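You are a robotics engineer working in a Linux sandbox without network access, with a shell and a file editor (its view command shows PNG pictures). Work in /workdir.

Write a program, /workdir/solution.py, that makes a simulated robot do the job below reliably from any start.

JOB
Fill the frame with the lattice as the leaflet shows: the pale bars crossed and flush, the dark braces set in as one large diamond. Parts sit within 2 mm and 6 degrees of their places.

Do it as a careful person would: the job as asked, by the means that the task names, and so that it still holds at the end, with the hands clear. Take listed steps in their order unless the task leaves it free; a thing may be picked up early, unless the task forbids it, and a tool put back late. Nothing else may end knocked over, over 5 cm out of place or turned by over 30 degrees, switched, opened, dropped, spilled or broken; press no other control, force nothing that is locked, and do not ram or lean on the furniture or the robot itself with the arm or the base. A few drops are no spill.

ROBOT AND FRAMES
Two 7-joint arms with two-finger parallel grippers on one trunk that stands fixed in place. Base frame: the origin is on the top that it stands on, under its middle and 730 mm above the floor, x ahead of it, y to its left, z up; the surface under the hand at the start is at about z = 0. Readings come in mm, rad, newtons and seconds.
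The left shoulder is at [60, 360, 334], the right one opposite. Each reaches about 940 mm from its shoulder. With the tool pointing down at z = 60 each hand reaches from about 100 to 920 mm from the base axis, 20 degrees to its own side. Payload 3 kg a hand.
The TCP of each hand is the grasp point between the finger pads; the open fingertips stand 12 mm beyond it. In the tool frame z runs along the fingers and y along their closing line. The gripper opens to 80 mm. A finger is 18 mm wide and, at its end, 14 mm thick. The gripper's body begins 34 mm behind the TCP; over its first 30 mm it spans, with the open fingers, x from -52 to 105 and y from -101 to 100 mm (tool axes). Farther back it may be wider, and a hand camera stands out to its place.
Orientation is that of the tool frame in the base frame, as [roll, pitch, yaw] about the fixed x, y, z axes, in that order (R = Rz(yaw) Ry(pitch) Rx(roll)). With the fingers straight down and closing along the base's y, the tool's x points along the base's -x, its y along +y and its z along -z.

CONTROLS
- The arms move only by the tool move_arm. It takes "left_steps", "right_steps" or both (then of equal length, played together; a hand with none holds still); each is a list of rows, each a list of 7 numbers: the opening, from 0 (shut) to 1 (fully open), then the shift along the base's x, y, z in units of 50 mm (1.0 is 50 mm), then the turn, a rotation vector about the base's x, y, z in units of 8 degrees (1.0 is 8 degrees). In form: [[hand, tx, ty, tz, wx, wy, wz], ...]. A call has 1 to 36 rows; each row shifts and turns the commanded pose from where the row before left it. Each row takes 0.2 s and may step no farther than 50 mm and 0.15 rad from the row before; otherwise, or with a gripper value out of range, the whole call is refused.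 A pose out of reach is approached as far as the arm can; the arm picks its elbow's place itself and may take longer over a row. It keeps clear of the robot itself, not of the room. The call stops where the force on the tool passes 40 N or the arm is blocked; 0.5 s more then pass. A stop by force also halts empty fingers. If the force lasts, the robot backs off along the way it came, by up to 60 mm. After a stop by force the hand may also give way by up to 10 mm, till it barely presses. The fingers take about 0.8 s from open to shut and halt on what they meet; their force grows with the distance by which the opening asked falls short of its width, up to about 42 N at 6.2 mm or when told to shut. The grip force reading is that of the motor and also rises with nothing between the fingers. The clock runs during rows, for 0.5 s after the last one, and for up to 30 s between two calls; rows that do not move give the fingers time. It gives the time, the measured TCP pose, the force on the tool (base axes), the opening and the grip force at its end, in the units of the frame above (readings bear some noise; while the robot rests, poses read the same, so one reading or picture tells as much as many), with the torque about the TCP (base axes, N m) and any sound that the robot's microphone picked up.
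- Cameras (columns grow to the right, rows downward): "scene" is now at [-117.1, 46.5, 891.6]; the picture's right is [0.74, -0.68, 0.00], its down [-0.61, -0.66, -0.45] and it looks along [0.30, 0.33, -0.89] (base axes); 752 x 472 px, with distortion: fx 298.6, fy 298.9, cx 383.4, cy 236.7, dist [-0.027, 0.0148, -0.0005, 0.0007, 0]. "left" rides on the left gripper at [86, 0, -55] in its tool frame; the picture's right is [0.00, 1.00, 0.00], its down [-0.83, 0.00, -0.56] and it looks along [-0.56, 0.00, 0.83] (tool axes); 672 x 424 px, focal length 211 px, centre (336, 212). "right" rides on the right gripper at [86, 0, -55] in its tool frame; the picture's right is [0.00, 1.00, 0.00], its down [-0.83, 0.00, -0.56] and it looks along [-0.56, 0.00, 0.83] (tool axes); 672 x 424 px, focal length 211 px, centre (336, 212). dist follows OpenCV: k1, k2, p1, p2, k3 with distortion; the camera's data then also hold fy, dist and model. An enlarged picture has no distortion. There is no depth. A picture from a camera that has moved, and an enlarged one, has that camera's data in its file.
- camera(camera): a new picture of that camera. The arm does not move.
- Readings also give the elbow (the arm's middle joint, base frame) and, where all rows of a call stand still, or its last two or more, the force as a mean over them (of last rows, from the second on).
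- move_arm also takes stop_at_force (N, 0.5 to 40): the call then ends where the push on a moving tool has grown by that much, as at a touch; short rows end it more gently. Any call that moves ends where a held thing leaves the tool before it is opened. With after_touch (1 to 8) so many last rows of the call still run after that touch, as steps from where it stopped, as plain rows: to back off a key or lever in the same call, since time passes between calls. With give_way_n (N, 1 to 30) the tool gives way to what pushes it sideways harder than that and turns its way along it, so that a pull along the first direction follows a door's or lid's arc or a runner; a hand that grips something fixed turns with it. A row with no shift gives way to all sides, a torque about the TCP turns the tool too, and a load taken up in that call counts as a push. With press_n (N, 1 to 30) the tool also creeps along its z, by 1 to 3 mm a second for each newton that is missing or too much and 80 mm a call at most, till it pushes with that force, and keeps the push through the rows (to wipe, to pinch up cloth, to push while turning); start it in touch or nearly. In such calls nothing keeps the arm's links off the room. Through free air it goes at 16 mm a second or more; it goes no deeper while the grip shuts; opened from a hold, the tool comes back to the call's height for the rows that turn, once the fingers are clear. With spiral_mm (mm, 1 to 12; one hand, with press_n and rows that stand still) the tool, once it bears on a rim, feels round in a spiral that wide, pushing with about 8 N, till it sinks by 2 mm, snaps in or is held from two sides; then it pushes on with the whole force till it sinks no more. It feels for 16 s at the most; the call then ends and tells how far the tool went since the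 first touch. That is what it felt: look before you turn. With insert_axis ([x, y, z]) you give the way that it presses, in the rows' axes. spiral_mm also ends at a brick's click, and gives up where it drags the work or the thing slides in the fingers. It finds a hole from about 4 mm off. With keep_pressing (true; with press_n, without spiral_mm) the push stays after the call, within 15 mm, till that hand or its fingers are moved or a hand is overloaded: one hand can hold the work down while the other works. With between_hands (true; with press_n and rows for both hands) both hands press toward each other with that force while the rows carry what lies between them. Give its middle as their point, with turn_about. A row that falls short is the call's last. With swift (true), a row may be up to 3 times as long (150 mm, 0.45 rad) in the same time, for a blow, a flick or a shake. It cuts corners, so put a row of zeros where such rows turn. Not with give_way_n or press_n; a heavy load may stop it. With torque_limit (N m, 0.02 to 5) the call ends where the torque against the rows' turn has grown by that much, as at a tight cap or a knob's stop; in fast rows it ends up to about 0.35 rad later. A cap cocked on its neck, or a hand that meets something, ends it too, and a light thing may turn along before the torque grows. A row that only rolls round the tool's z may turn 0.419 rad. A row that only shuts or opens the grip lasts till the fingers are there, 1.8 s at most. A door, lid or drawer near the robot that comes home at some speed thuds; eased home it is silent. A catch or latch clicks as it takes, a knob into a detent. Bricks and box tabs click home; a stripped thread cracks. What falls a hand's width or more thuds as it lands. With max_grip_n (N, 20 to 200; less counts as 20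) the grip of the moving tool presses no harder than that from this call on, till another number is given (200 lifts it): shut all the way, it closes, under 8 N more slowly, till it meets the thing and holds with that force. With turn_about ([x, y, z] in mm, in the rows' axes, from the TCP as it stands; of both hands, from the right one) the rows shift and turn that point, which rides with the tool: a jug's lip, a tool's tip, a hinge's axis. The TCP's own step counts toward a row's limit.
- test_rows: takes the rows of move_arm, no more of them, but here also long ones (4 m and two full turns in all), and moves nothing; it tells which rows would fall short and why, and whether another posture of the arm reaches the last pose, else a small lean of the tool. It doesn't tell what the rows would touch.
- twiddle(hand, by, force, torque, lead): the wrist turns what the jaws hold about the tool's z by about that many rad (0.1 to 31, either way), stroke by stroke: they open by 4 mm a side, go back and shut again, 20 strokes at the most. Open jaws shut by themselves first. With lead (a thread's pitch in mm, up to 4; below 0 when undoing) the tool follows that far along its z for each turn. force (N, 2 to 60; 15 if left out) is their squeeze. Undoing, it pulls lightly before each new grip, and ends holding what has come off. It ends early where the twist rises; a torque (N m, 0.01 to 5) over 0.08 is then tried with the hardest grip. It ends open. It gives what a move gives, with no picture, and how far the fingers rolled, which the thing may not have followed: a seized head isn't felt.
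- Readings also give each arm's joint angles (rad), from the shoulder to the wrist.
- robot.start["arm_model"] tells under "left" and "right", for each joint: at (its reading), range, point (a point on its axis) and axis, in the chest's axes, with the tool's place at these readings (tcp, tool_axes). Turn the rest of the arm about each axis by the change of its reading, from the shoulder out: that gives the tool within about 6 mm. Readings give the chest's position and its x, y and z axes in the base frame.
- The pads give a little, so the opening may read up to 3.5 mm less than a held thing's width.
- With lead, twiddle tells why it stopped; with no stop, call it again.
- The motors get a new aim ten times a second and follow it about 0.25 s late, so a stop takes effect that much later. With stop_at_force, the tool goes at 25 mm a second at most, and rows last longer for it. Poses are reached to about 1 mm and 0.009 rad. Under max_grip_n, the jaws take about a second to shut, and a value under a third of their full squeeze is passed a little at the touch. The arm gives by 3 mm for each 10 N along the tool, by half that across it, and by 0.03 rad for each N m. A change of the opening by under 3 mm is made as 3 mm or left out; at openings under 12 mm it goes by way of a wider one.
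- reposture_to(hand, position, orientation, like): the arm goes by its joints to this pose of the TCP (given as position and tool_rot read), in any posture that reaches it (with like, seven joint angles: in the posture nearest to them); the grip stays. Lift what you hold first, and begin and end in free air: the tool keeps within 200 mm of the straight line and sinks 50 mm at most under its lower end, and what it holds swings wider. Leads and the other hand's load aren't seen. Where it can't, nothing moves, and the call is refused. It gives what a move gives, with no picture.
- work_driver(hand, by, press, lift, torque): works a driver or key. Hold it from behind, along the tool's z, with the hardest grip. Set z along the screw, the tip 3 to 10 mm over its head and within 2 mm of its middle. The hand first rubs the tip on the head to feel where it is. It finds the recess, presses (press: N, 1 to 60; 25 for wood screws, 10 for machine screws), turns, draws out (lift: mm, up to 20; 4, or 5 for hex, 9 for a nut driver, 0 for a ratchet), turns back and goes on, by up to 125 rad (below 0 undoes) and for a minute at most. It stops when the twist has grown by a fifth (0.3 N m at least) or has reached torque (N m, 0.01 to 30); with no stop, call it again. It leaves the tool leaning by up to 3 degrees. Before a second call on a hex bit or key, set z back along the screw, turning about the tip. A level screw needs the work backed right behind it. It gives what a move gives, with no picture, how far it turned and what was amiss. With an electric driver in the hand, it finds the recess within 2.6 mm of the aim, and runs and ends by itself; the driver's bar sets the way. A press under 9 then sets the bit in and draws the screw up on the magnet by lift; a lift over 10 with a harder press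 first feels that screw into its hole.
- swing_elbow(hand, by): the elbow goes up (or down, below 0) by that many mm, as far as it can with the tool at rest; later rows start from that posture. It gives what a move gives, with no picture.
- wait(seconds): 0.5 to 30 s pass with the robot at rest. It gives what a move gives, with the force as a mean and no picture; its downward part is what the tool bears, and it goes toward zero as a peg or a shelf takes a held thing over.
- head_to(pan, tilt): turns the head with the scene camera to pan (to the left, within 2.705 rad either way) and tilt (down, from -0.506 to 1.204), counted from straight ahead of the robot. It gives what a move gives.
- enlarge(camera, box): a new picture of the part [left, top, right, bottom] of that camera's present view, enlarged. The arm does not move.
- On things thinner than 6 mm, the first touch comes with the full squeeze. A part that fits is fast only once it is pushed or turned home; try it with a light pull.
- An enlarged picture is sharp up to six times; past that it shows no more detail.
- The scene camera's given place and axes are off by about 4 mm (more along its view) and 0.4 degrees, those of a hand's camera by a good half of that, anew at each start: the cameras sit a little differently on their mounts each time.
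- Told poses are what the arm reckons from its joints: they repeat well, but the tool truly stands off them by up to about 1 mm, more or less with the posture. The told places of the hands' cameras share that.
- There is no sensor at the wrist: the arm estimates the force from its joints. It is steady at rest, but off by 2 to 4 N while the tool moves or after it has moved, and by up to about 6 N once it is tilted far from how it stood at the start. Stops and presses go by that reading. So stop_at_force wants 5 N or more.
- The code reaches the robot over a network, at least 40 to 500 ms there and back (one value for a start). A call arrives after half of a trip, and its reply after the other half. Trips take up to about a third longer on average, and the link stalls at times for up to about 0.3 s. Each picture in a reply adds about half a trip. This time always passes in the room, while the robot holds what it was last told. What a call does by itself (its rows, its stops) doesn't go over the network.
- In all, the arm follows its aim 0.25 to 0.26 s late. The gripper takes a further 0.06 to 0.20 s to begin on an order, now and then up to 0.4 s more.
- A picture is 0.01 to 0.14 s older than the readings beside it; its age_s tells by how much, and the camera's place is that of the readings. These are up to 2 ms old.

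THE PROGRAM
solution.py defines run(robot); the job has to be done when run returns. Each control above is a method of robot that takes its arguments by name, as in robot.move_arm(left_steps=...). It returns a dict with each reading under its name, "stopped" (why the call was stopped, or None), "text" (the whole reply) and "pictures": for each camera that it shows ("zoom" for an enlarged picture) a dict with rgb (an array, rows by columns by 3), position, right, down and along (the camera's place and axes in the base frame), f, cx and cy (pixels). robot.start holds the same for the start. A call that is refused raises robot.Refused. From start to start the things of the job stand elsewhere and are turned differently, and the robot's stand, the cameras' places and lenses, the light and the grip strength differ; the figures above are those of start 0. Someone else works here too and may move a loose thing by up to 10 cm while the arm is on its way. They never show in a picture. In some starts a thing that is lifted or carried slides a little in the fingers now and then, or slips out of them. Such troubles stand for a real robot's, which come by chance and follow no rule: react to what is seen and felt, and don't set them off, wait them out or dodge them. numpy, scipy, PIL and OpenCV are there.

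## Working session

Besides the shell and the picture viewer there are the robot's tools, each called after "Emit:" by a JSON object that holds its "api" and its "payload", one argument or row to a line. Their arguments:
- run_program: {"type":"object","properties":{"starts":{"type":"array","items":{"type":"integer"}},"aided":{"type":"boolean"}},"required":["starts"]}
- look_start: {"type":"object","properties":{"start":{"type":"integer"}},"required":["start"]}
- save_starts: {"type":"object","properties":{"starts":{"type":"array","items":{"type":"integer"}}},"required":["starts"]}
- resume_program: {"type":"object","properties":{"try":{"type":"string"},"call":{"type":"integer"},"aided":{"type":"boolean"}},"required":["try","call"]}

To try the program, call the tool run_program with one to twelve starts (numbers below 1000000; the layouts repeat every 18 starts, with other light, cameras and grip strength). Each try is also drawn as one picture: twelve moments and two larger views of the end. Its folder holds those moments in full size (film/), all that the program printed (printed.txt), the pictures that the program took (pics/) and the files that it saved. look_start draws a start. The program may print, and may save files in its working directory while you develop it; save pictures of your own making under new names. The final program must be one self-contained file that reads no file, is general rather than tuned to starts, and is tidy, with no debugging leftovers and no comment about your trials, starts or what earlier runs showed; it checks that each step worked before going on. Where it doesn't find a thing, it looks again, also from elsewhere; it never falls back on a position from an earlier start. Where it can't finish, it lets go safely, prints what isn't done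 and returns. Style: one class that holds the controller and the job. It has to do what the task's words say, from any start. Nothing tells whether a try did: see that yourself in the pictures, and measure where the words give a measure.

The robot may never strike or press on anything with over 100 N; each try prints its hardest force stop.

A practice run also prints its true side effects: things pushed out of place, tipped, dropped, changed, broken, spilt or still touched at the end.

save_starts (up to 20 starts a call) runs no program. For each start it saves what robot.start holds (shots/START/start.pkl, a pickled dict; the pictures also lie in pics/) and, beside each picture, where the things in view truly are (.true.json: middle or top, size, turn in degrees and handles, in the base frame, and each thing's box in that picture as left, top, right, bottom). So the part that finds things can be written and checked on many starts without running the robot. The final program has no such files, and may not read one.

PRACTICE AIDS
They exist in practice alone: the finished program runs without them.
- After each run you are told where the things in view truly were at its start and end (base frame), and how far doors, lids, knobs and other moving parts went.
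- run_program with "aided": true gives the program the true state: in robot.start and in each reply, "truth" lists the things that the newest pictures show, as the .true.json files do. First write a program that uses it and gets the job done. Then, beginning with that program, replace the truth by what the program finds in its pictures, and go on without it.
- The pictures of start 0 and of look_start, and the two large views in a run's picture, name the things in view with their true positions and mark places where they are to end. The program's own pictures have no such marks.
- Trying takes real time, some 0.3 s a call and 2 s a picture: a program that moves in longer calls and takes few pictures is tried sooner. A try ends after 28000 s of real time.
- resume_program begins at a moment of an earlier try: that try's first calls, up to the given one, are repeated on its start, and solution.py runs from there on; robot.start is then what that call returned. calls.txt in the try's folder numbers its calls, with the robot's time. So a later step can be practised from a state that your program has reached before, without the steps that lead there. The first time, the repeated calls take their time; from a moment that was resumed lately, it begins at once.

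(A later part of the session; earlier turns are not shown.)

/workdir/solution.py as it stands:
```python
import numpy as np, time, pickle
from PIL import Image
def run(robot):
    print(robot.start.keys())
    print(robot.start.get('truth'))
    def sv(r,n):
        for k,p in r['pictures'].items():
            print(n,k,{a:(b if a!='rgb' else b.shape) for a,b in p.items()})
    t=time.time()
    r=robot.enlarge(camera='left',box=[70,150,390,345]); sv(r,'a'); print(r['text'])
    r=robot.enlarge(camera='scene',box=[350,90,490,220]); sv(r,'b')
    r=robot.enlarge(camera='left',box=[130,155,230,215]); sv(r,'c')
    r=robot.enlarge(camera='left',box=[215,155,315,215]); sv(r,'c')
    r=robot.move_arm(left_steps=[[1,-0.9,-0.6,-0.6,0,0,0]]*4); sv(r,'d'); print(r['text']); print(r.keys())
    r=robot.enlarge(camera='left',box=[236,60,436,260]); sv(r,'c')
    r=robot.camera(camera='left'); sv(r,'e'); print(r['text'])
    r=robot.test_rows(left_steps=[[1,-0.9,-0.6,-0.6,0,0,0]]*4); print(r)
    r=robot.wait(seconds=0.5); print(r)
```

View /workdir/runs/003_start1/pics/001_zoom.png

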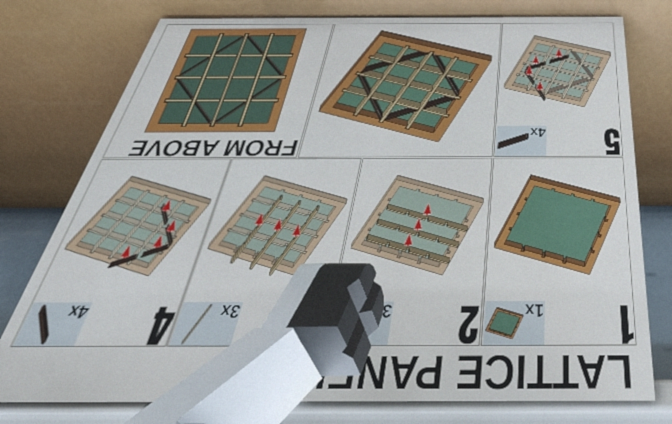

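View /workdir/runs/003_start1/pics/002_zoom.png

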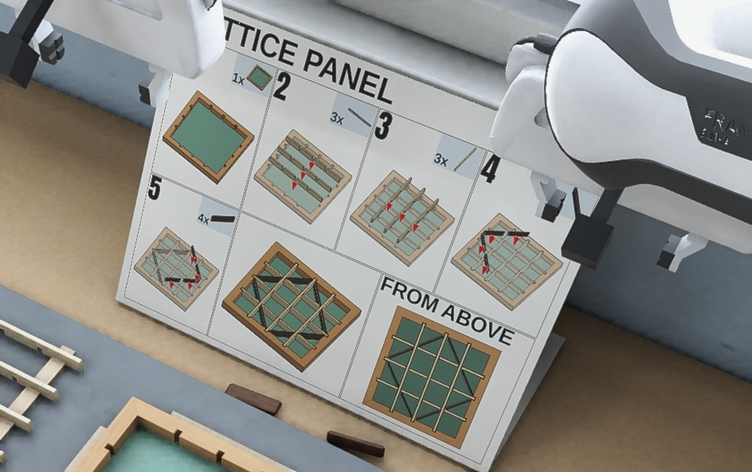

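View /workdir/runs/003_start1/pics/003_zoom.png

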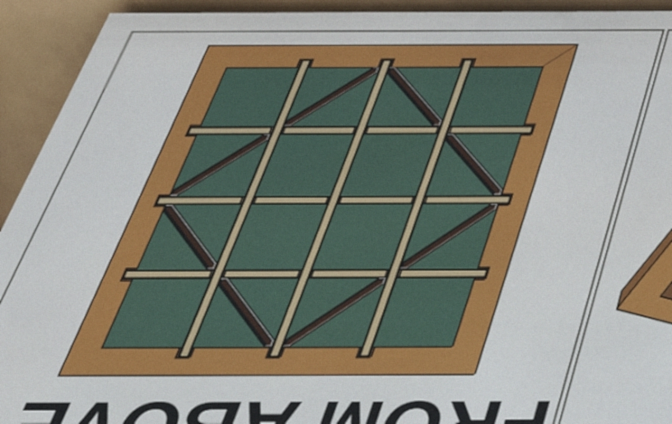

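View /workdir/runs/003_start1/pics/004_zoom.png

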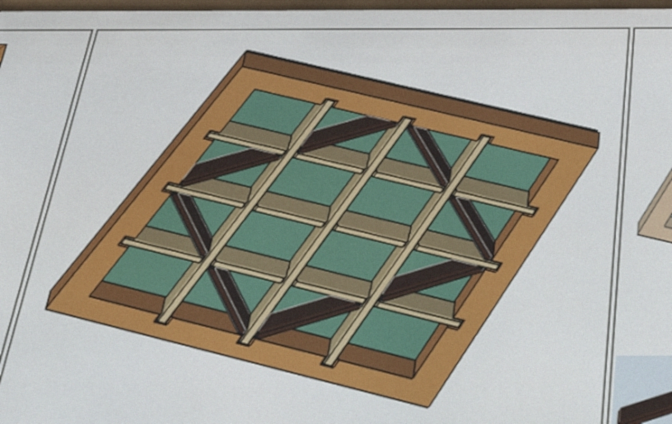

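View /workdir/runs/003_start1/film.png

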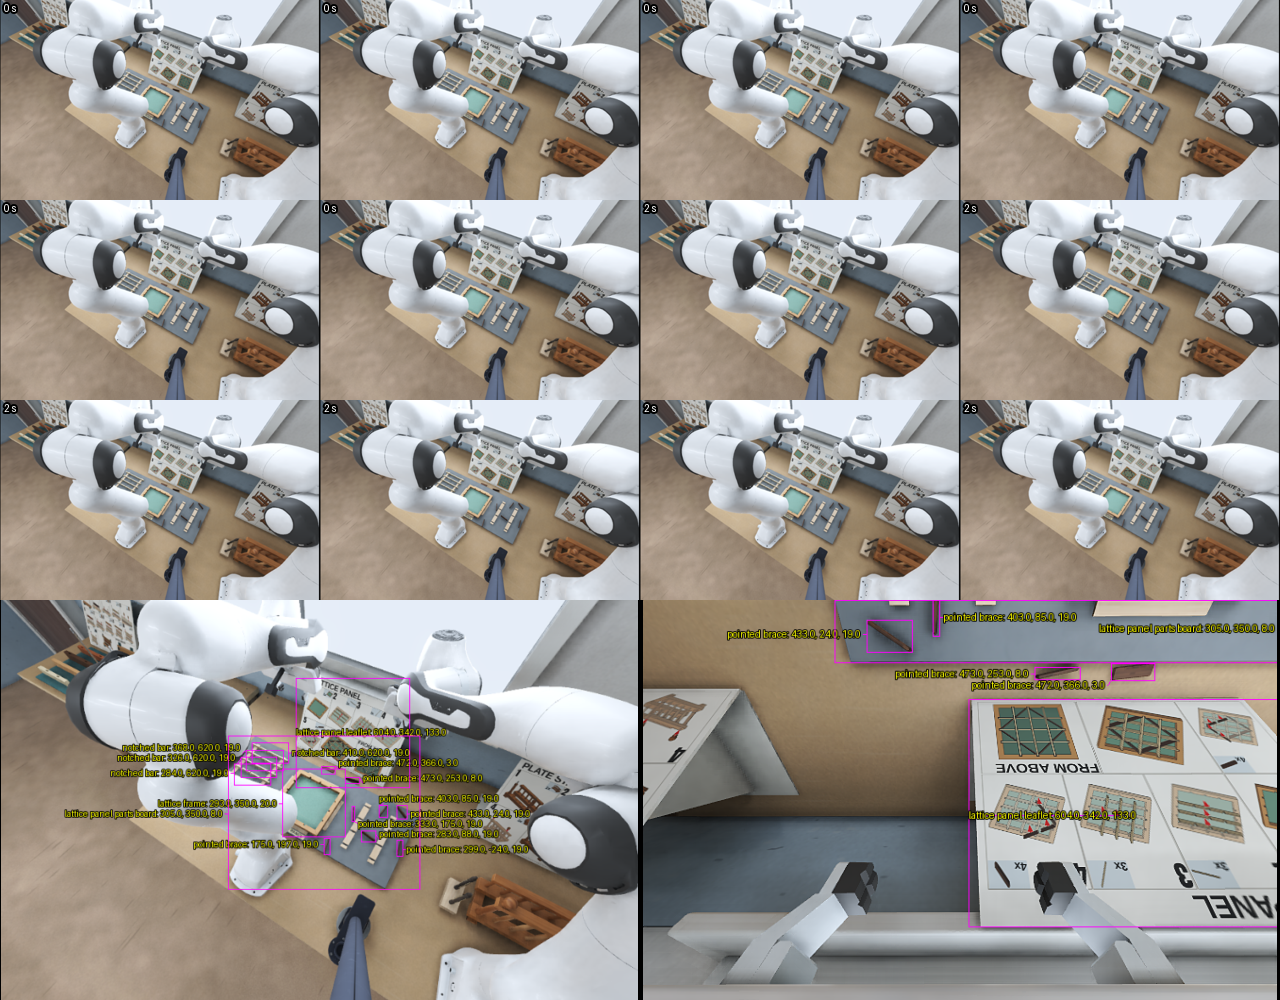

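```bash
cd /workdir; cat > dev/base.py <<'EOF'
import numpy as np, time, pickle, math
from scipy.spatial.transform import Rotation as Rot
def RZ(a): return Rot.from_euler('z',a,degrees=True).as_matrix()
def RY(a): return Rot.from_euler('y',a,degrees=True).as_matrix()
def RX(a): return Rot.from_euler('x',a,degrees=True).as_matrix()
DOWN=np.diag([-1.,1,-1])
class B:
    def __init__(s,robot):
        s.r=robot; s.st=dict(robot.start); s.op={'left':1.,'right':1.}
        s.log=[]
    def upd(s,r):
        s.st.update({k:v for k,v in r.items()}); return r
    def pose(s,h):
        return np.array(s.st[h+'_position'],float), Rot.from_euler('xyz',s.st[h+'_tool_rot']).as_matrix()
    def rows(s,h,p,R,op=None,step=45,p0=None,R0=None):
        if p0 is None: p0,R0=s.pose(h)
        d=np.array(p,float)-p0; w=Rot.from_matrix(R@R0.T).as_rotvec()
        n=max(1,int(math.ceil(max(np.linalg.norm(d)/step,np.linalg.norm(w)/0.14))))
        op=s.op[h] if op is None else op
        return [[op]+list(d/n/50)+list(np.degrees(w)/n/8)]*n
    def go(s,h,p,R,op=None,step=45,**kw):
        rows=s.rows(h,p,R,op,step)
        if op is not None: s.op[h]=op
        while rows:
            r=s.upd(s.r.move_arm(**{h+'_steps':[[float(x) for x in q] for q in rows[:36]]},**kw)); rows=rows[36:]
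            if r['stopped']: break
        P,Rr=s.pose(h)
        print('go',h,np.round(p,1),'err',np.round(P-p,1),np.round(np.degrees(Rot.from_matrix(Rr@R.T).as_rotvec()),2),r['stopped'],'F',r[h+'_force'],'gap',r[h+'_finger_gap'],r[h+'_grip_force'],'q',r[h+'_joint angles'],list(r.get('pictures',{}).keys()),'t',r['time'])
        return r
    def pic(s,c,box=None):
        r=s.r.camera(camera=c) if box is None else s.r.enlarge(camera=c,box=box)
        return r
EOF
cat > dev/e1.py <<'EOF'
def run(robot):
    b=B(robot)
    t=time.time()
    r=b.go('left',[420,0,200],DOWN@RY(0)); print(r['text']); print(r.keys(), time.time()-t)
    # camera looks straight down
    Rd=RY(34.1)@DOWN
    print(Rd@np.array([-.56,0,.83]))
    cam=np.array([86,0,-55.])
    def view(h,c,R): return b.go(h,np.array(c)-R@cam,R)
    view('left',[343,0,250],Rd); t=time.time(); r=b.pic('left'); print(r['text'],r.keys(),time.time()-t)
    b.pic('left',[236,112,436,312])
    b.pic('left',[236,112,336,212])
    view('left',[343,270,250],Rd); b.pic('left'); b.pic('left',[236,112,436,312])
    view('right',[343,-270,250],Rd); b.pic('right');
    b.go('left',[400,150,300],DOWN)
    r=b.upd(robot.head_to(pan=0.3,tilt=0.8)); print(r['text'])
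    print(robot.test_rows(left_steps=[[1,-4,4,-5,0,0,0],[1,-1,0,0,0,0,0]]))
EOF
cat dev/base.py dev/e1.py > solution.py
```

```text
(no output)
```

Emit:
{"api": "run_program", "payload": {
  "starts": [3]
}}

```text
start 3: the program ran to its end; ended at 13 s after 13 calls; force stops 0; side effects: none; picture: runs/004_start3/film.png
truly, at the start (base frame, mm): notched bar middle [218.0, 301.0, 19.0], turned 92.0 degrees; notched bar middle [292.0, 270.0, 19.0], turned -90.0 degrees; notched bar middle [211.0, 147.0, 19.0], turned -3.0 degrees; notched bar middle [376.0, 270.0, 19.0], turned -90.0 degrees; notched bar middle [418.0, 270.0, 19.0], turned -90.0 degrees; notched bar middle [460.0, 270.0, 19.0], turned -90.0 degrees; pointed brace middle [468.0, -234.0, 19.0], turned 110.0 degrees; pointed brace middle [402.0, -147.0, 19.0], turned 177.0 degrees; pointed brace middle [499.0, 40.0, 19.0], turned -109.0 degrees; pointed brace middle [503.0, -100.0, 19.0], turned -47.0 degrees; pointed brace middle [262.0, -359.0, 19.0], turned -127.0 degrees; pointed brace middle [325.0, -355.0, 19.0], turned 105.0 degrees; pointed brace middle [230.0, -269.0, 19.0], turned 179.0 degrees; pointed brace middle [186.0, -321.0, 9.0], turned 50.0 degrees; lattice panel leaflet middle [640.0, 0.0, 133.0], turned -90.0 degrees; lattice frame middle [343.0, 0.0, 20.0], turned -90.0 degrees
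truly, at the end (base frame, mm): notched bar middle [218.0, 301.0, 19.0], turned 92.0 degrees; notched bar middle [292.0, 270.0, 19.0], turned -90.0 degrees; notched bar middle [211.0, 147.0, 19.0], turned -3.0 degrees; notched bar middle [376.0, 270.0, 19.0], turned -90.0 degrees; notched bar middle [418.0, 270.0, 19.0], turned -90.0 degrees; notched bar middle [460.0, 270.0, 19.0], turned -90.0 degrees; pointed brace middle [468.0, -234.0, 19.0], turned 110.0 degrees; pointed brace middle [402.0, -147.0, 19.0], turned 177.0 degrees; pointed brace middle [499.0, 40.0, 19.0], turned -109.0 degrees; pointed brace middle [503.0, -100.0, 19.0], turned -47.0 degrees; pointed brace middle [262.0, -359.0, 19.0], turned -127.0 degrees; pointed brace middle [325.0, -355.0, 19.0], turned 105.0 degrees; pointed brace middle [230.0, -269.0, 19.0], turned 179.0 degrees; pointed brace middle [186.0, -321.0, 9.0], turned 50.0 degrees; lattice frame middle [343.0, 0.0, 20.0], turned -90.0 degrees; lattice panel parts board middle [355.0, 0.0, 8.0], turned -90.0 degrees
5.061, -1.222]
chest position: [0.0, 0.1, 334.2]
chest axes: [[1.0, -0.0001, 0.0], [0.0001, 1.0, 0.0], [0.0, 0.0, 1.0]]
head pan, tilt: [-0.009, 1.129]
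dict_keys(['stopped', 'text', 'time', 'left_position', 'left_tool_rot', 'left_force', 'left_moment', 'left_finger_gap', 'left_grip_force', 'left_joint angles', 'left_elbow', 'right_position', 'right_tool_rot', 'right_force', 'right_moment', 'right_finger_gap', 'right_grip_force', 'right_joint angles', 'right_elbow', "left joints allow a turn about the tool's z of", 'chest position', 'chest axes', 'head pan, tilt', 'pictures']) 1.1339607238769531
[-0.00161658  0.         -1.00124791]
go left [383.4   0.  156.2] err [ 0.  -1.  -0.1] [-0.08 -0.12 -0.33] None F [1.1, -0.5, -1.1] gap 80.1 0.0 q [0.368, 0.344, 0.354, 2.108, 0.286, 1.183, 0.552] [] t 4.0
taken dict_keys(['stopped', 'text', 'taken', 'pictures']) 0.6256353855133057
go left [383.4 270.  156.2] err [ 0.1  0.7 -0.5] [-0.02  0.28  0.33] None F [0.6, -1.0, -2.3] gap 80.1 0.0 q [0.084, 0.031, 0.124, 2.513, 0.127, 1.189, 0.131] [] t 7.0
go right [ 383.4 -270.   156.2] err [-0.5  0.1 -0.7] [-0.17  0.22 -0.09] None F [2.9, 0.4, -0.3] gap 80.1 0.1 q [0.113, 0.03, 0.098, 2.515, 0.124, 1.187, 0.133] [] t 9.1
go left [400 150 300] err [ 0.3 -1.3  1. ] [ 0.09 -0.4   0.09] None F [-0.1, -0.2, -0.8] gap 80.1 0.1 q [0.223, -0.436, 0.323, 2.583, 0.157, 0.976, 0.433] [] t 11.2
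time: 12.6
left_position: [400.3, 149.0, 300.6]
left_tool_rot: [3.14, 0.005, -3.14]
left_force: [-0.1, -0.1, -0.8]
left_moment: [0.14, -0.11, 0.06]
left_finger_gap: 80.1
left_grip_force: 0.1
left_joint angles: [0.223, -0.436, 0.323, 2.583, 0.157, 0.976, 0.431]
left_elbow: [-7.0, 347.9, 654.0]
right_position: [383.3, -270.0, 156.3]
right_tool_rot: [-3.138, -0.597, 3.138]
right_force: [2.7, 0.3, -0.4]
right_moment: [-0.04, 0.27, -0.01]
right_finger_gap: 80.1
right_grip_force: 0.0
right_joint angles: [0.113, 0.028, 0.098, 2.515, 0.124, 1.187, 0.133]
right_elbow: [149.8, -342.1, 647.9]
chest position: [0.0, 0.1, 334.2]
chest axes: [[1.0, 0.0, 0.0], [0.0, 1.0, 0.0], [0.0, 0.0, 1.0]]
head pan, tilt: [0.302, 0.799]
{'stopped': None, 'text': 'left hand would fall short: row 1, 2 (row 1: joint 2, 4 at its end (1 is at the shoulder); short by 175.0 mm and 0.0 rad; no clear posture reaches the last pose from here)', 'left hand would fall short': 'row 1, 2 (row 1: joint 2, 4 at its end (1 is at the shoulder); short by 175.0 mm and 0.0 rad; no clear posture reaches the last pose from here)', 'pictures': {}}
```

```bash
cd /workdir; head -30 runs/004_start3/printed.txt; ls runs/004_start3/pics | grep png
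```

```text
go left [420   0 200] err [-0.3  0.   0.4] [0.09 0.   0.03] None F [1.4, 0.0, -1.5] gap 80.1 0.0 q [0.456, 0.082, 0.33, 2.346, -0.042, 0.719, 0.815] [] t 2.4
time: 2.4
left_position: [419.7, 0.0, 200.4]
left_tool_rot: [3.14, 0.0, -3.141]
left_force: [1.4, 0.0, -1.5]
left_moment: [0.25, -0.07, 0.15]
left_finger_gap: 80.1
left_grip_force: 0.0
left_joint angles: [0.456, 0.082, 0.33, 2.346, -0.042, 0.719, 0.815]
left_elbow: [140.9, 289.9, 643.2]
right_position: [511.9, -268.3, 326.0]
right_tool_rot: [-3.142, 0.0, 3.142]
right_force: [0.0, 0.1, 0.1]
right_moment: [-0.02, 0.04, 0.0]
right_finger_gap: 80.1
right_grip_force: 0.0
right_joint angles: [0.096, -0.251, 0.099, 2.363, 0.03, 1.03, 0.178]
right_elbow: [59.8, -352.0, 661.1]
left joints allow a turn about the tool's z of: [5.061, -1.222]
chest position: [0.0, 0.1, 334.2]
chest axes: [[1.0, -0.0001, 0.0], [0.0001, 1.0, 0.0], [0.0, 0.0, 1.0]]
head pan, tilt: [-0.009, 1.129]
dict_keys(['stopped', 'text', 'time', 'left_position', 'left_tool_rot', 'left_force', 'left_moment', 'left_finger_gap', 'left_grip_force', 'left_joint angles', 'left_elbow', 'right_position', 'right_tool_rot', 'right_force', 'right_moment', 'right_finger_gap', 'right_grip_force', 'right_joint angles', 'right_elbow', "left joints allow a turn about the tool's z of", 'chest position', 'chest axes', 'head pan, tilt', 'pictures']) 1.1339607238769531
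[-0.00161658  0.         -1.00124791]
go left [383.4   0.  156.2] err [ 0.  -1.  -0.1] [-0.08 -0.12 -0.33] None F [1.1, -0.5, -1.1] gap 80.1 0.0 q [0.368, 0.344, 0.354, 2.108, 0.286, 1.183, 0.552] [] t 4.0
taken dict_keys(['stopped', 'text', 'taken', 'pictures']) 0.6256353855133057
go left [383.4 270.  156.2] err [ 0.1  0.7 -0.5] [-0.02  0.28  0.33] None F [0.6, -1.0, -2.3] gap 80.1 0.0 q [0.084, 0.031, 0.124, 2.513, 0.127, 1.189, 0.131] [] t 7.0
go right [ 383.4 -270.   156.2] err [-0.5  0.1 -0.7] [-0.17  0.22 -0.09] None F [2.9, 0.4, -0.3] gap 80.1 0.1 q [0.113, 0.03, 0.098, 2.515, 0.124, 1.187, 0.133] [] t 9.1
go left [400 150 300] err [ 0.3 -1.3  1. ] [ 0.09 -0.4   0.09] None F [-0.1, -0.2, -0.8] gap 80.1 0.1 q [0.223, -0.436, 0.323, 2.583, 0.157, 0.976, 0.433] [] t 11.2
time: 12.6
000_left.png
000_right.png
000_scene.png
003_left.png
004_zoom.png
005_zoom.png
008_left.png
009_zoom.png
011_right.png
```

View /workdir/runs/004_start3/pics/001_left.png

```text
The path /workdir/runs/004_start3/pics/001_left.png does not exist. Please provide a valid path.
```

View /workdir/runs/004_start3/pics/003_left.png

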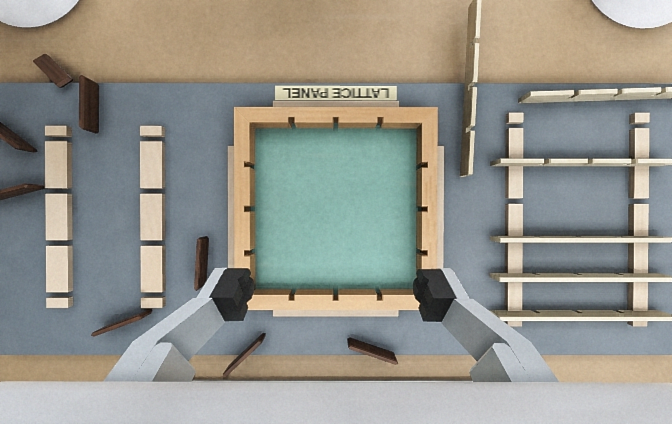

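View /workdir/runs/004_start3/pics/005_zoom.png

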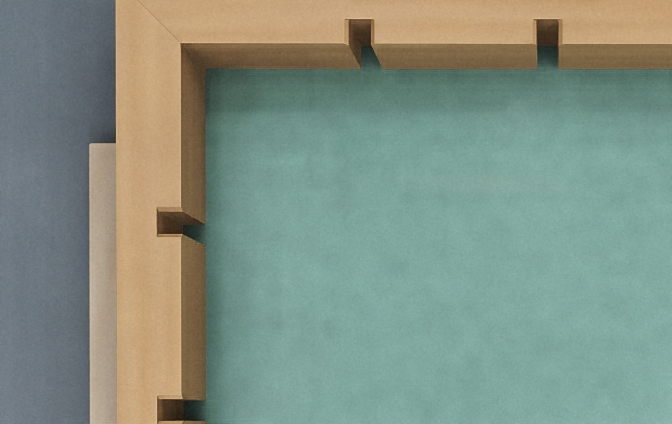

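View /workdir/runs/004_start3/pics/008_left.png

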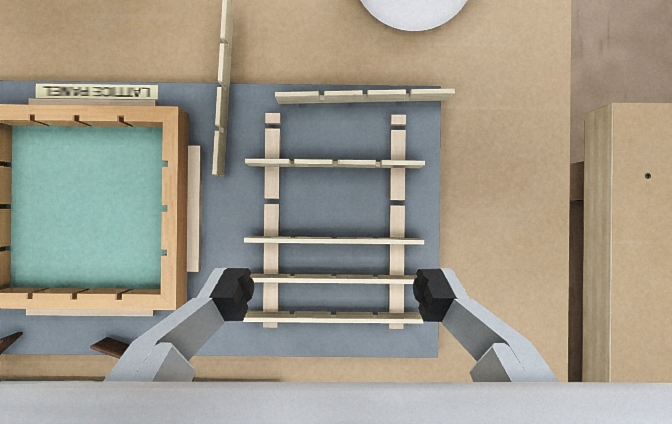

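View /workdir/runs/004_start3/pics/009_zoom.png

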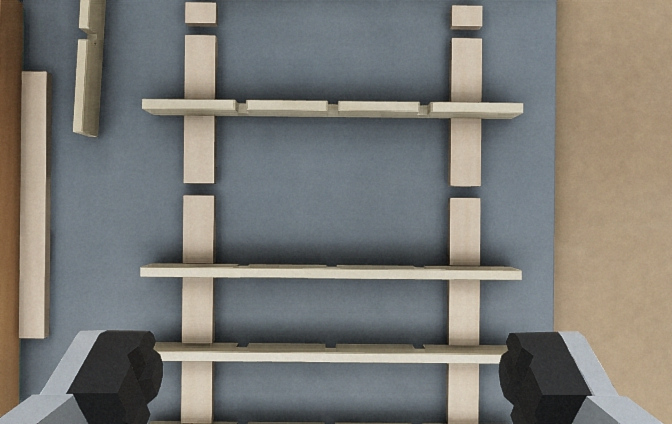

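View /workdir/runs/004_start3/pics/011_right.png

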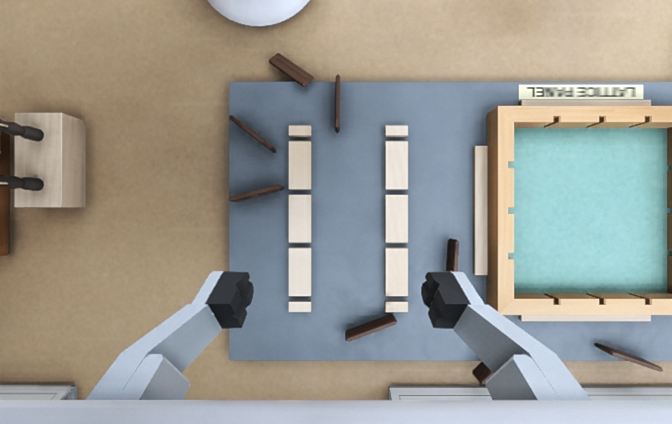

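```bash
cd /workdir; cat > dev/e2.py <<'EOF'
def proj(pic,P):
    d=np.array(P)-pic['position']; z=d@pic['along']
    return pic['cx']+pic['f']*(d@pic['right'])/z, pic['cy']+pic['f']*(d@pic['down'])/z
def run(robot):
    b=B(robot)
    b.go('left',[400,400,300],DOWN)
    # fine positioning
    b.go('right',[400,-200,120],DOWN)
    def mv(d,w=(0,0,0),n=1):
        p0,R0=b.pose('right')
        r=b.upd(robot.move_arm(right_steps=[[1]+[x/50/n for x in d]+[x/8/n for x in w]]*n))
        p,R=b.pose('right'); print('cmd',d,w,'got',np.round(p-p0,2),np.round(np.degrees(Rot.from_matrix(R@R0.T).as_rotvec()),2),'abs',p,r['right_force'],r['time'])
    for i in range(3): mv([0,0,0])
    for i in range(4): mv([0.3,0,0])
    for i in range(4): mv([-0.3,0,0])
    for i in range(4): mv([0,0.3,0])
    for i in range(4): mv([0,-0.3,0])
    mv([0,2,0]);mv([0,-2,0]);mv([0,0,-2]);mv([0,0,2]);mv([0,0,-10],n=5);mv([0,0,10],n=5)
    for i in range(3): mv([0,0,0],[0,0,0.2])
    for i in range(3): mv([0,0,0],[0,0,-0.2])
    b.go('right',[350,-100,400],DOWN)
    P=np.array([300,0,400.])
    r=b.upd(robot.head_to(pan=0,tilt=0.9)); sc=robot.camera(camera='scene')['pictures']['scene']
    v=P-sc['position']; v[1]=0; v/=np.linalg.norm(v); z=np.array([0,1.,0])
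    for k,(x,y) in enumerate([(np.cross(v,z),v),(-v,np.cross(z,-v))]):
        R=np.c_[x,y,z]
        try:
            r=b.upd(robot.reposture_to(hand='right',position=list(P),orientation=list(Rot.from_matrix(R).as_euler('xyz'))))
        except robot.Refused as e: print(e); continue
        print(b.pose('right'))
        u,w=proj(sc,P+[0,-70,0]); b.pic('scene',[int(u-90),int(w-60),int(u+90),int(w+60)])
        b.go('right',P,R,op=0.25)
        u,w=proj(sc,P+[0,-10,0]); b.pic('scene',[int(u-40),int(w-25),int(u+40),int(w+25)])
    b.pic('right',[266,240,406,340])
EOF
cat dev/base.py dev/e2.py > solution.py
```

```text
(no output)
```

Emit:
{"api": "run_program", "payload": {
  "starts": [3]
}}

```text
start 3: the program ran to its end; ended at 46 s after 45 calls; force stops 0; side effects: none; picture: runs/005_start3/film.png
truly, at the start (base frame, mm): notched bar middle [218.0, 301.0, 19.0], turned 92.0 degrees; notched bar middle [292.0, 270.0, 19.0], turned -90.0 degrees; notched bar middle [211.0, 147.0, 19.0], turned -3.0 degrees; notched bar middle [376.0, 270.0, 19.0], turned -90.0 degrees; notched bar middle [418.0, 270.0, 19.0], turned -90.0 degrees; notched bar middle [460.0, 270.0, 19.0], turned -90.0 degrees; pointed brace middle [468.0, -234.0, 19.0], turned 110.0 degrees; pointed brace middle [402.0, -147.0, 19.0], turned 177.0 degrees; pointed brace middle [499.0, 40.0, 19.0], turned -109.0 degrees; pointed brace middle [503.0, -100.0, 19.0], turned -47.0 degrees; pointed brace middle [262.0, -359.0, 19.0], turned -127.0 degrees; pointed brace middle [325.0, -355.0, 19.0], turned 105.0 degrees; pointed brace middle [230.0, -269.0, 19.0], turned 179.0 degrees; pointed brace middle [186.0, -321.0, 9.0], turned 50.0 degrees; lattice panel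 leaflet middle [640.0, 0.0, 133.0], turned -90.0 degrees; lattice frame middle [343.0, 0.0, 20.0], turned -90.0 degrees
truly, at the end (base frame, mm): notched bar middle [218.0, 301.0, 19.0], turned 92.0 degrees; notched bar middle [292.0, 270.0, 19.0], turned -90.0 degrees; notched bar middle [211.0, 147.0, 19.0], turned -3.0 degrees; notched bar middle [376.0, 270.0, 19.0], turned -90.0 degrees; notched bar middle [418.0, 270.0, 19.0], turned -90.0 degrees; notched bar middle [460.0, 270.0, 19.0], turned -90.0 degrees; pointed brace middle [499.0, 40.0, 19.0], turned -109.0 degrees; pointed brace middle [503.0, -100.0, 19.0], turned -47.0 degrees; pointed brace middle [262.0, -359.0, 19.0], turned -127.0 degrees; pointed brace middle [325.0, -355.0, 19.0], turned 105.0 degrees; pointed brace middle [230.0, -269.0, 19.0], turned 179.0 degrees; pointed brace middle [186.0, -321.0, 9.0], turned 50.0 degrees; lattice frame middle [343.0, 0.0, 20.0], turned -90.0 degrees; lattice panel parts board middle [355.0, 0.0, 8.0], turned -90.0 degrees
. 0.] abs [ 399.3 -198.5  120.5] [0.7, 0.0, -0.4] 18.9
cmd [0, -0.3, 0] (0, 0, 0) got [ 0.3 -1.1  0.2] [0. 0. 0.] abs [ 399.6 -199.6  120.7] [0.4, 0.5, 0.2] 19.7
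cmd [0, -0.3, 0] (0, 0, 0) got [0.1 0.  0. ] [0. 0. 0.] abs [ 399.7 -199.6  120.7] [0.5, 0.5, 0.0] 20.6
cmd [0, 2, 0] (0, 0, 0) got [0.  1.5 0. ] [0. 0. 0.] abs [ 399.7 -198.1  120.7] [0.6, 0.5, 0.3] 21.5
cmd [0, -2, 0] (0, 0, 0) got [-0.2 -2.3  0. ] [0. 0. 0.] abs [ 399.5 -200.4  120.7] [0.6, 0.9, 0.5] 22.3
cmd [0, 0, -2] (0, 0, 0) got [ 0.4  0.3 -2.3] [0. 0. 0.] abs [ 399.9 -200.1  118.4] [0.3, 1.4, 1.2] 23.2
cmd [0, 0, 2] (0, 0, 0) got [-0.2 -0.1  1.8] [0. 0. 0.] abs [ 399.7 -200.2  120.2] [-0.3, 1.1, -0.1] 24.1
cmd [0, 0, -10] (0, 0, 0) got [  0.3   0.1 -10. ] [0. 0. 0.] abs [ 400.  -200.1  110.2] [-0.1, 0.8, 0.8] 25.7
cmd [0, 0, 10] (0, 0, 0) got [-0.5 -0.1 10.1] [0. 0. 0.] abs [ 399.5 -200.2  120.3] [1.5, -0.1, -1.3] 27.4
cmd [0, 0, 0] [0, 0, 0.2] got [ 0.1 -0.1 -0.1] [0. 0. 0.] abs [ 399.6 -200.3  120.2] [1.6, -0.5, -1.2] 28.2
cmd [0, 0, 0] [0, 0, 0.2] got [0.  0.1 0. ] [0.01 0.   0.47] abs [ 399.6 -200.2  120.2] [1.7, -0.4, -1.1] 29.1
cmd [0, 0, 0] [0, 0, 0.2] got [ 0.  -0.1  0. ] [0. 0. 0.] abs [ 399.6 -200.3  120.2] [1.4, -0.3, -1.0] 29.9
cmd [0, 0, 0] [0, 0, -0.2] got [-0.1  0.   0. ] [0. 0. 0.] abs [ 399.5 -200.3  120.2] [1.4, -0.5, -1.2] 30.8
cmd [0, 0, 0] [0, 0, -0.2] got [0.  0.1 0. ] [-0.01 -0.   -0.53] abs [ 399.5 -200.2  120.2] [1.7, -0.5, -0.9] 31.7
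cmd [0, 0, 0] [0, 0, -0.2] got [ 0.  -0.1 -0.1] [0. 0. 0.] abs [ 399.5 -200.3  120.1] [1.7, -0.6, -0.8] 32.5
go right [ 350 -100  400] err [-0.3  0.5  0.1] [-0.09  0.   -0.03] None F [0.4, 0.2, -0.7] gap 80.1 0.2 q [0.342, -0.564, 0.328, 2.414, 0.18, 1.272, 0.569] [] t 34.6
(array([ 3.001e+02, -3.000e-01,  3.999e+02]), array([[ 8.00880142e-01,  5.98810453e-01,  4.12791070e-03],
       [-5.60625256e-03,  6.04684278e-04,  9.99984102e-01],
       [ 5.98798437e-01, -8.00890551e-01,  3.84136227e-03]]))
go right [300.   0. 400.] err [-0.1 -0.2 -0.3] [-0.33 -0.36  0.44] None F [2.3, 2.8, -4.0] gap 20.1 0.1 q [1.789, -1.021, -0.923, 2.761, 2.0, 0.309, 1.25] [] t 41.5
(array([299.9,  -0.6, 399.4]), array([[-6.05819388e-01,  7.95601952e-01,  6.35008857e-04],
       [ 9.64861239e-04, -6.34449347e-05,  9.99999533e-01],
       [ 7.95601620e-01,  6.05819718e-01, -7.29209314e-04]]))
go right [300.   0. 400.] err [-0.2  0.7  0.7] [-0.04 -0.   -0.04] None F [2.5, 2.5, -3.7] gap 20.1 0.0 q [1.44, -0.766, -0.651, 2.812, 1.993, 0.628, -0.105] [] t 45.5
```

```bash
cd /workdir; head -18 runs/005_start3/printed.txt; ls runs/005_start3/pics | grep png; python3 -c "
from PIL import Image; import glob
f=sorted(glob.glob('runs/005_start3/pics/*zoom.png'))
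im=Image.new('RGB',(1504,944))
for i,x in enumerate(f[:4]): im.paste(Image.open(x),((i%2)*752,(i//2)*472))
im.save('/tmp/a.png')
import json
for x in f: print(open(x[:-3]+'json').read())
"
```

```text
go left [400 400 300] err [-0.2 -0.4  0. ] [-0.09 -0.    0.03] None F [1.2, -0.6, -1.2] gap 80.1 0.0 q [-0.002, -0.62, -0.113, 2.742, -0.075, 1.018, -0.054] [] t 2.4
go right [ 400 -200  120] err [-0.1  0.6  0.5] [-0.09 -0.06  0.02] None F [1.1, 0.2, 1.2] gap 80.1 0.0 q [0.19, -0.045, 0.258, 2.805, 0.028, 0.38, 0.422] [] t 4.2
cmd [0, 0, 0] (0, 0, 0) got [-0.4 -0.2  0.2] [0.11 0.06 0.  ] abs [ 399.5 -199.6  120.7] [1.1, 0.4, 0.6] 5.1
cmd [0, 0, 0] (0, 0, 0) got [0. 0. 0.] [0. 0. 0.] abs [ 399.5 -199.6  120.7] [1.1, 0.5, 0.6] 6.0
cmd [0, 0, 0] (0, 0, 0) got [0. 0. 0.] [0. 0. 0.] abs [ 399.5 -199.6  120.7] [1.1, 0.4, 0.8] 6.8
cmd [0.3, 0, 0] (0, 0, 0) got [0. 0. 0.] [0. 0. 0.] abs [ 399.5 -199.6  120.7] [1.0, 0.5, 0.8] 7.7
cmd [0.3, 0, 0] (0, 0, 0) got [1.  0.  0.1] [0. 0. 0.] abs [ 400.5 -199.6  120.8] [0.9, 0.6, 0.3] 8.6
cmd [0.3, 0, 0] (0, 0, 0) got [0. 0. 0.] [0. 0. 0.] abs [ 400.5 -199.6  120.8] [1.1, 0.4, 0.3] 9.4
cmd [0.3, 0, 0] (0, 0, 0) got [0. 0. 0.] [0. 0. 0.] abs [ 400.5 -199.6  120.8] [1.0, 0.5, 0.2] 10.3
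cmd [-0.3, 0, 0] (0, 0, 0) got [0. 0. 0.] [0. 0. 0.] abs [ 400.5 -199.6  120.8] [0.8, 0.5, 0.4] 11.1
cmd [-0.3, 0, 0] (0, 0, 0) got [0. 0. 0.] [0. 0. 0.] abs [ 400.5 -199.6  120.8] [1.0, 0.3, 0.5] 12.0
cmd [-0.3, 0, 0] (0, 0, 0) got [0. 0. 0.] [0. 0. 0.] abs [ 400.5 -199.6  120.8] [1.1, 0.5, 0.5] 12.9
cmd [-0.3, 0, 0] (0, 0, 0) got [-1.1 -0.1  0. ] [0. 0. 0.] abs [ 399.4 -199.7  120.8] [1.5, 0.4, 0.1] 13.7
cmd [0, 0.3, 0] (0, 0, 0) got [0. 0. 0.] [0. 0. 0.] abs [ 399.4 -199.7  120.8] [1.6, 0.4, 0.1] 14.6
cmd [0, 0.3, 0] (0, 0, 0) got [0. 0. 0.] [0. 0. 0.] abs [ 399.4 -199.7  120.8] [1.6, 0.6, 0.1] 15.4
cmd [0, 0.3, 0] (0, 0, 0) got [ 0.   1.2 -0.2] [0. 0. 0.] abs [ 399.4 -198.5  120.6] [1.1, -0.1, -0.1] 16.3
cmd [0, 0.3, 0] (0, 0, 0) got [-0.1  0.  -0.1] [0. 0. 0.] abs [ 399.3 -198.5  120.5] [0.9, -0.2, -0.2] 17.2
cmd [0, -0.3, 0] (0, 0, 0) got [0. 0. 0.] [0. 0. 0.] abs [ 399.3 -198.5  120.5] [0.8, 0.3, -0.3] 18.0
000_left.png
000_right.png
000_scene.png
043_scene.png
045_zoom.png
048_zoom.png
050_zoom.png
052_zoom.png
053_zoom.png
{"position": [-83.7, 0.1, 906.0], "right": [0.0009, -1.0, 0.0], "down": [-0.7838, -0.0007, -0.621], "along": [0.621, 0.0006, -0.7838], "f": 1152.1, "cx": 247.5, "cy": 214.6, "age_s": 0.095}
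{"position": [-83.7, 0.1, 906.0], "right": [0.0009, -1.0, 0.0], "down": [-0.7838, -0.0007, -0.621], "along": [0.621, 0.0005, -0.7838], "f": 2763.3, "cx": 332.6, "cy": 185.9, "age_s": 0.102}
{"position": [-83.7, 0.1, 906.0], "right": [0.0009, -1.0, 0.0], "down": [-0.7838, -0.0007, -0.621], "along": [0.621, 0.0005, -0.7838], "f": 1152.1, "cx": 247.5, "cy": 214.6, "age_s": 0.104}
{"position": [-83.7, 0.1, 906.0], "right": [0.0009, -1.0, 0.0], "down": [-0.7838, -0.0007, -0.621], "along": [0.621, 0.0005, -0.7838], "f": 2763.3, "cx": 332.6, "cy": 185.9, "age_s": 0.082}
{"position": [248.5, -53.7, 469.9], "right": [0.7964, 0.0001, 0.6048], "down": [0.4994, -0.5642, -0.6576], "along": [0.3411, 0.8256, -0.4494], "f": 893.2, "cx": 336.0, "cy": -118.7, "age_s": 0.082}
```

View /tmp/a.png

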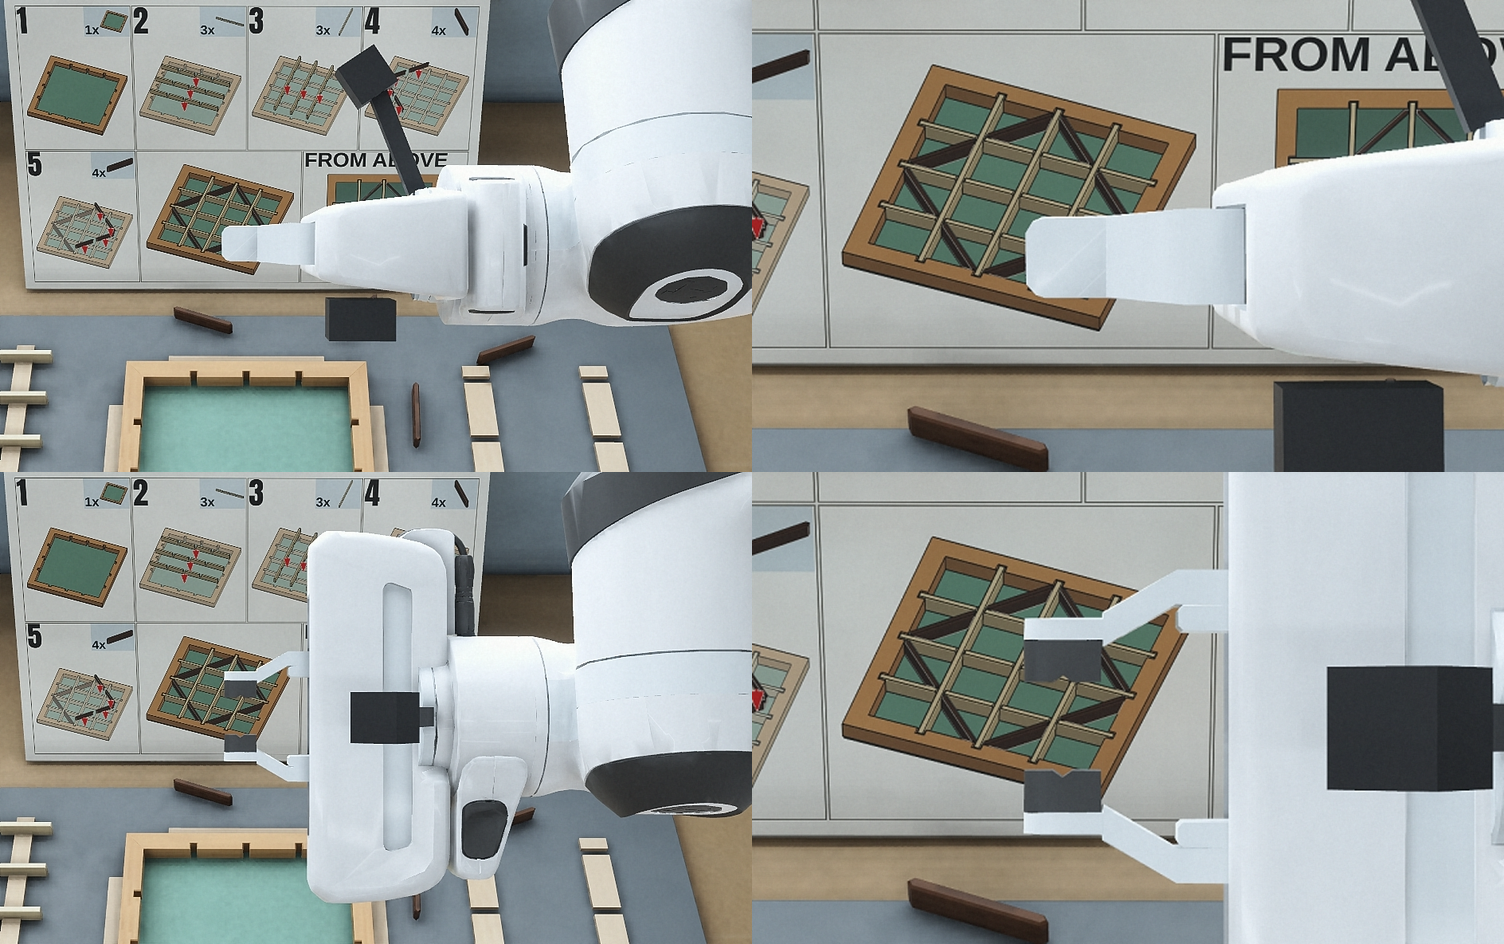

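```bash
cd /workdir
python3 -c "
from PIL import Image
im=Image.new('RGB',(4*448,5*283))
for s in range(18): im.paste(Image.open(f'shots/{s}/pics/000_left.png').resize((448,283),Image.LANCZOS),((s%4)*448,(s//4)*283))
im.save('/tmp/a.png')"
```

```text
(no output)
```

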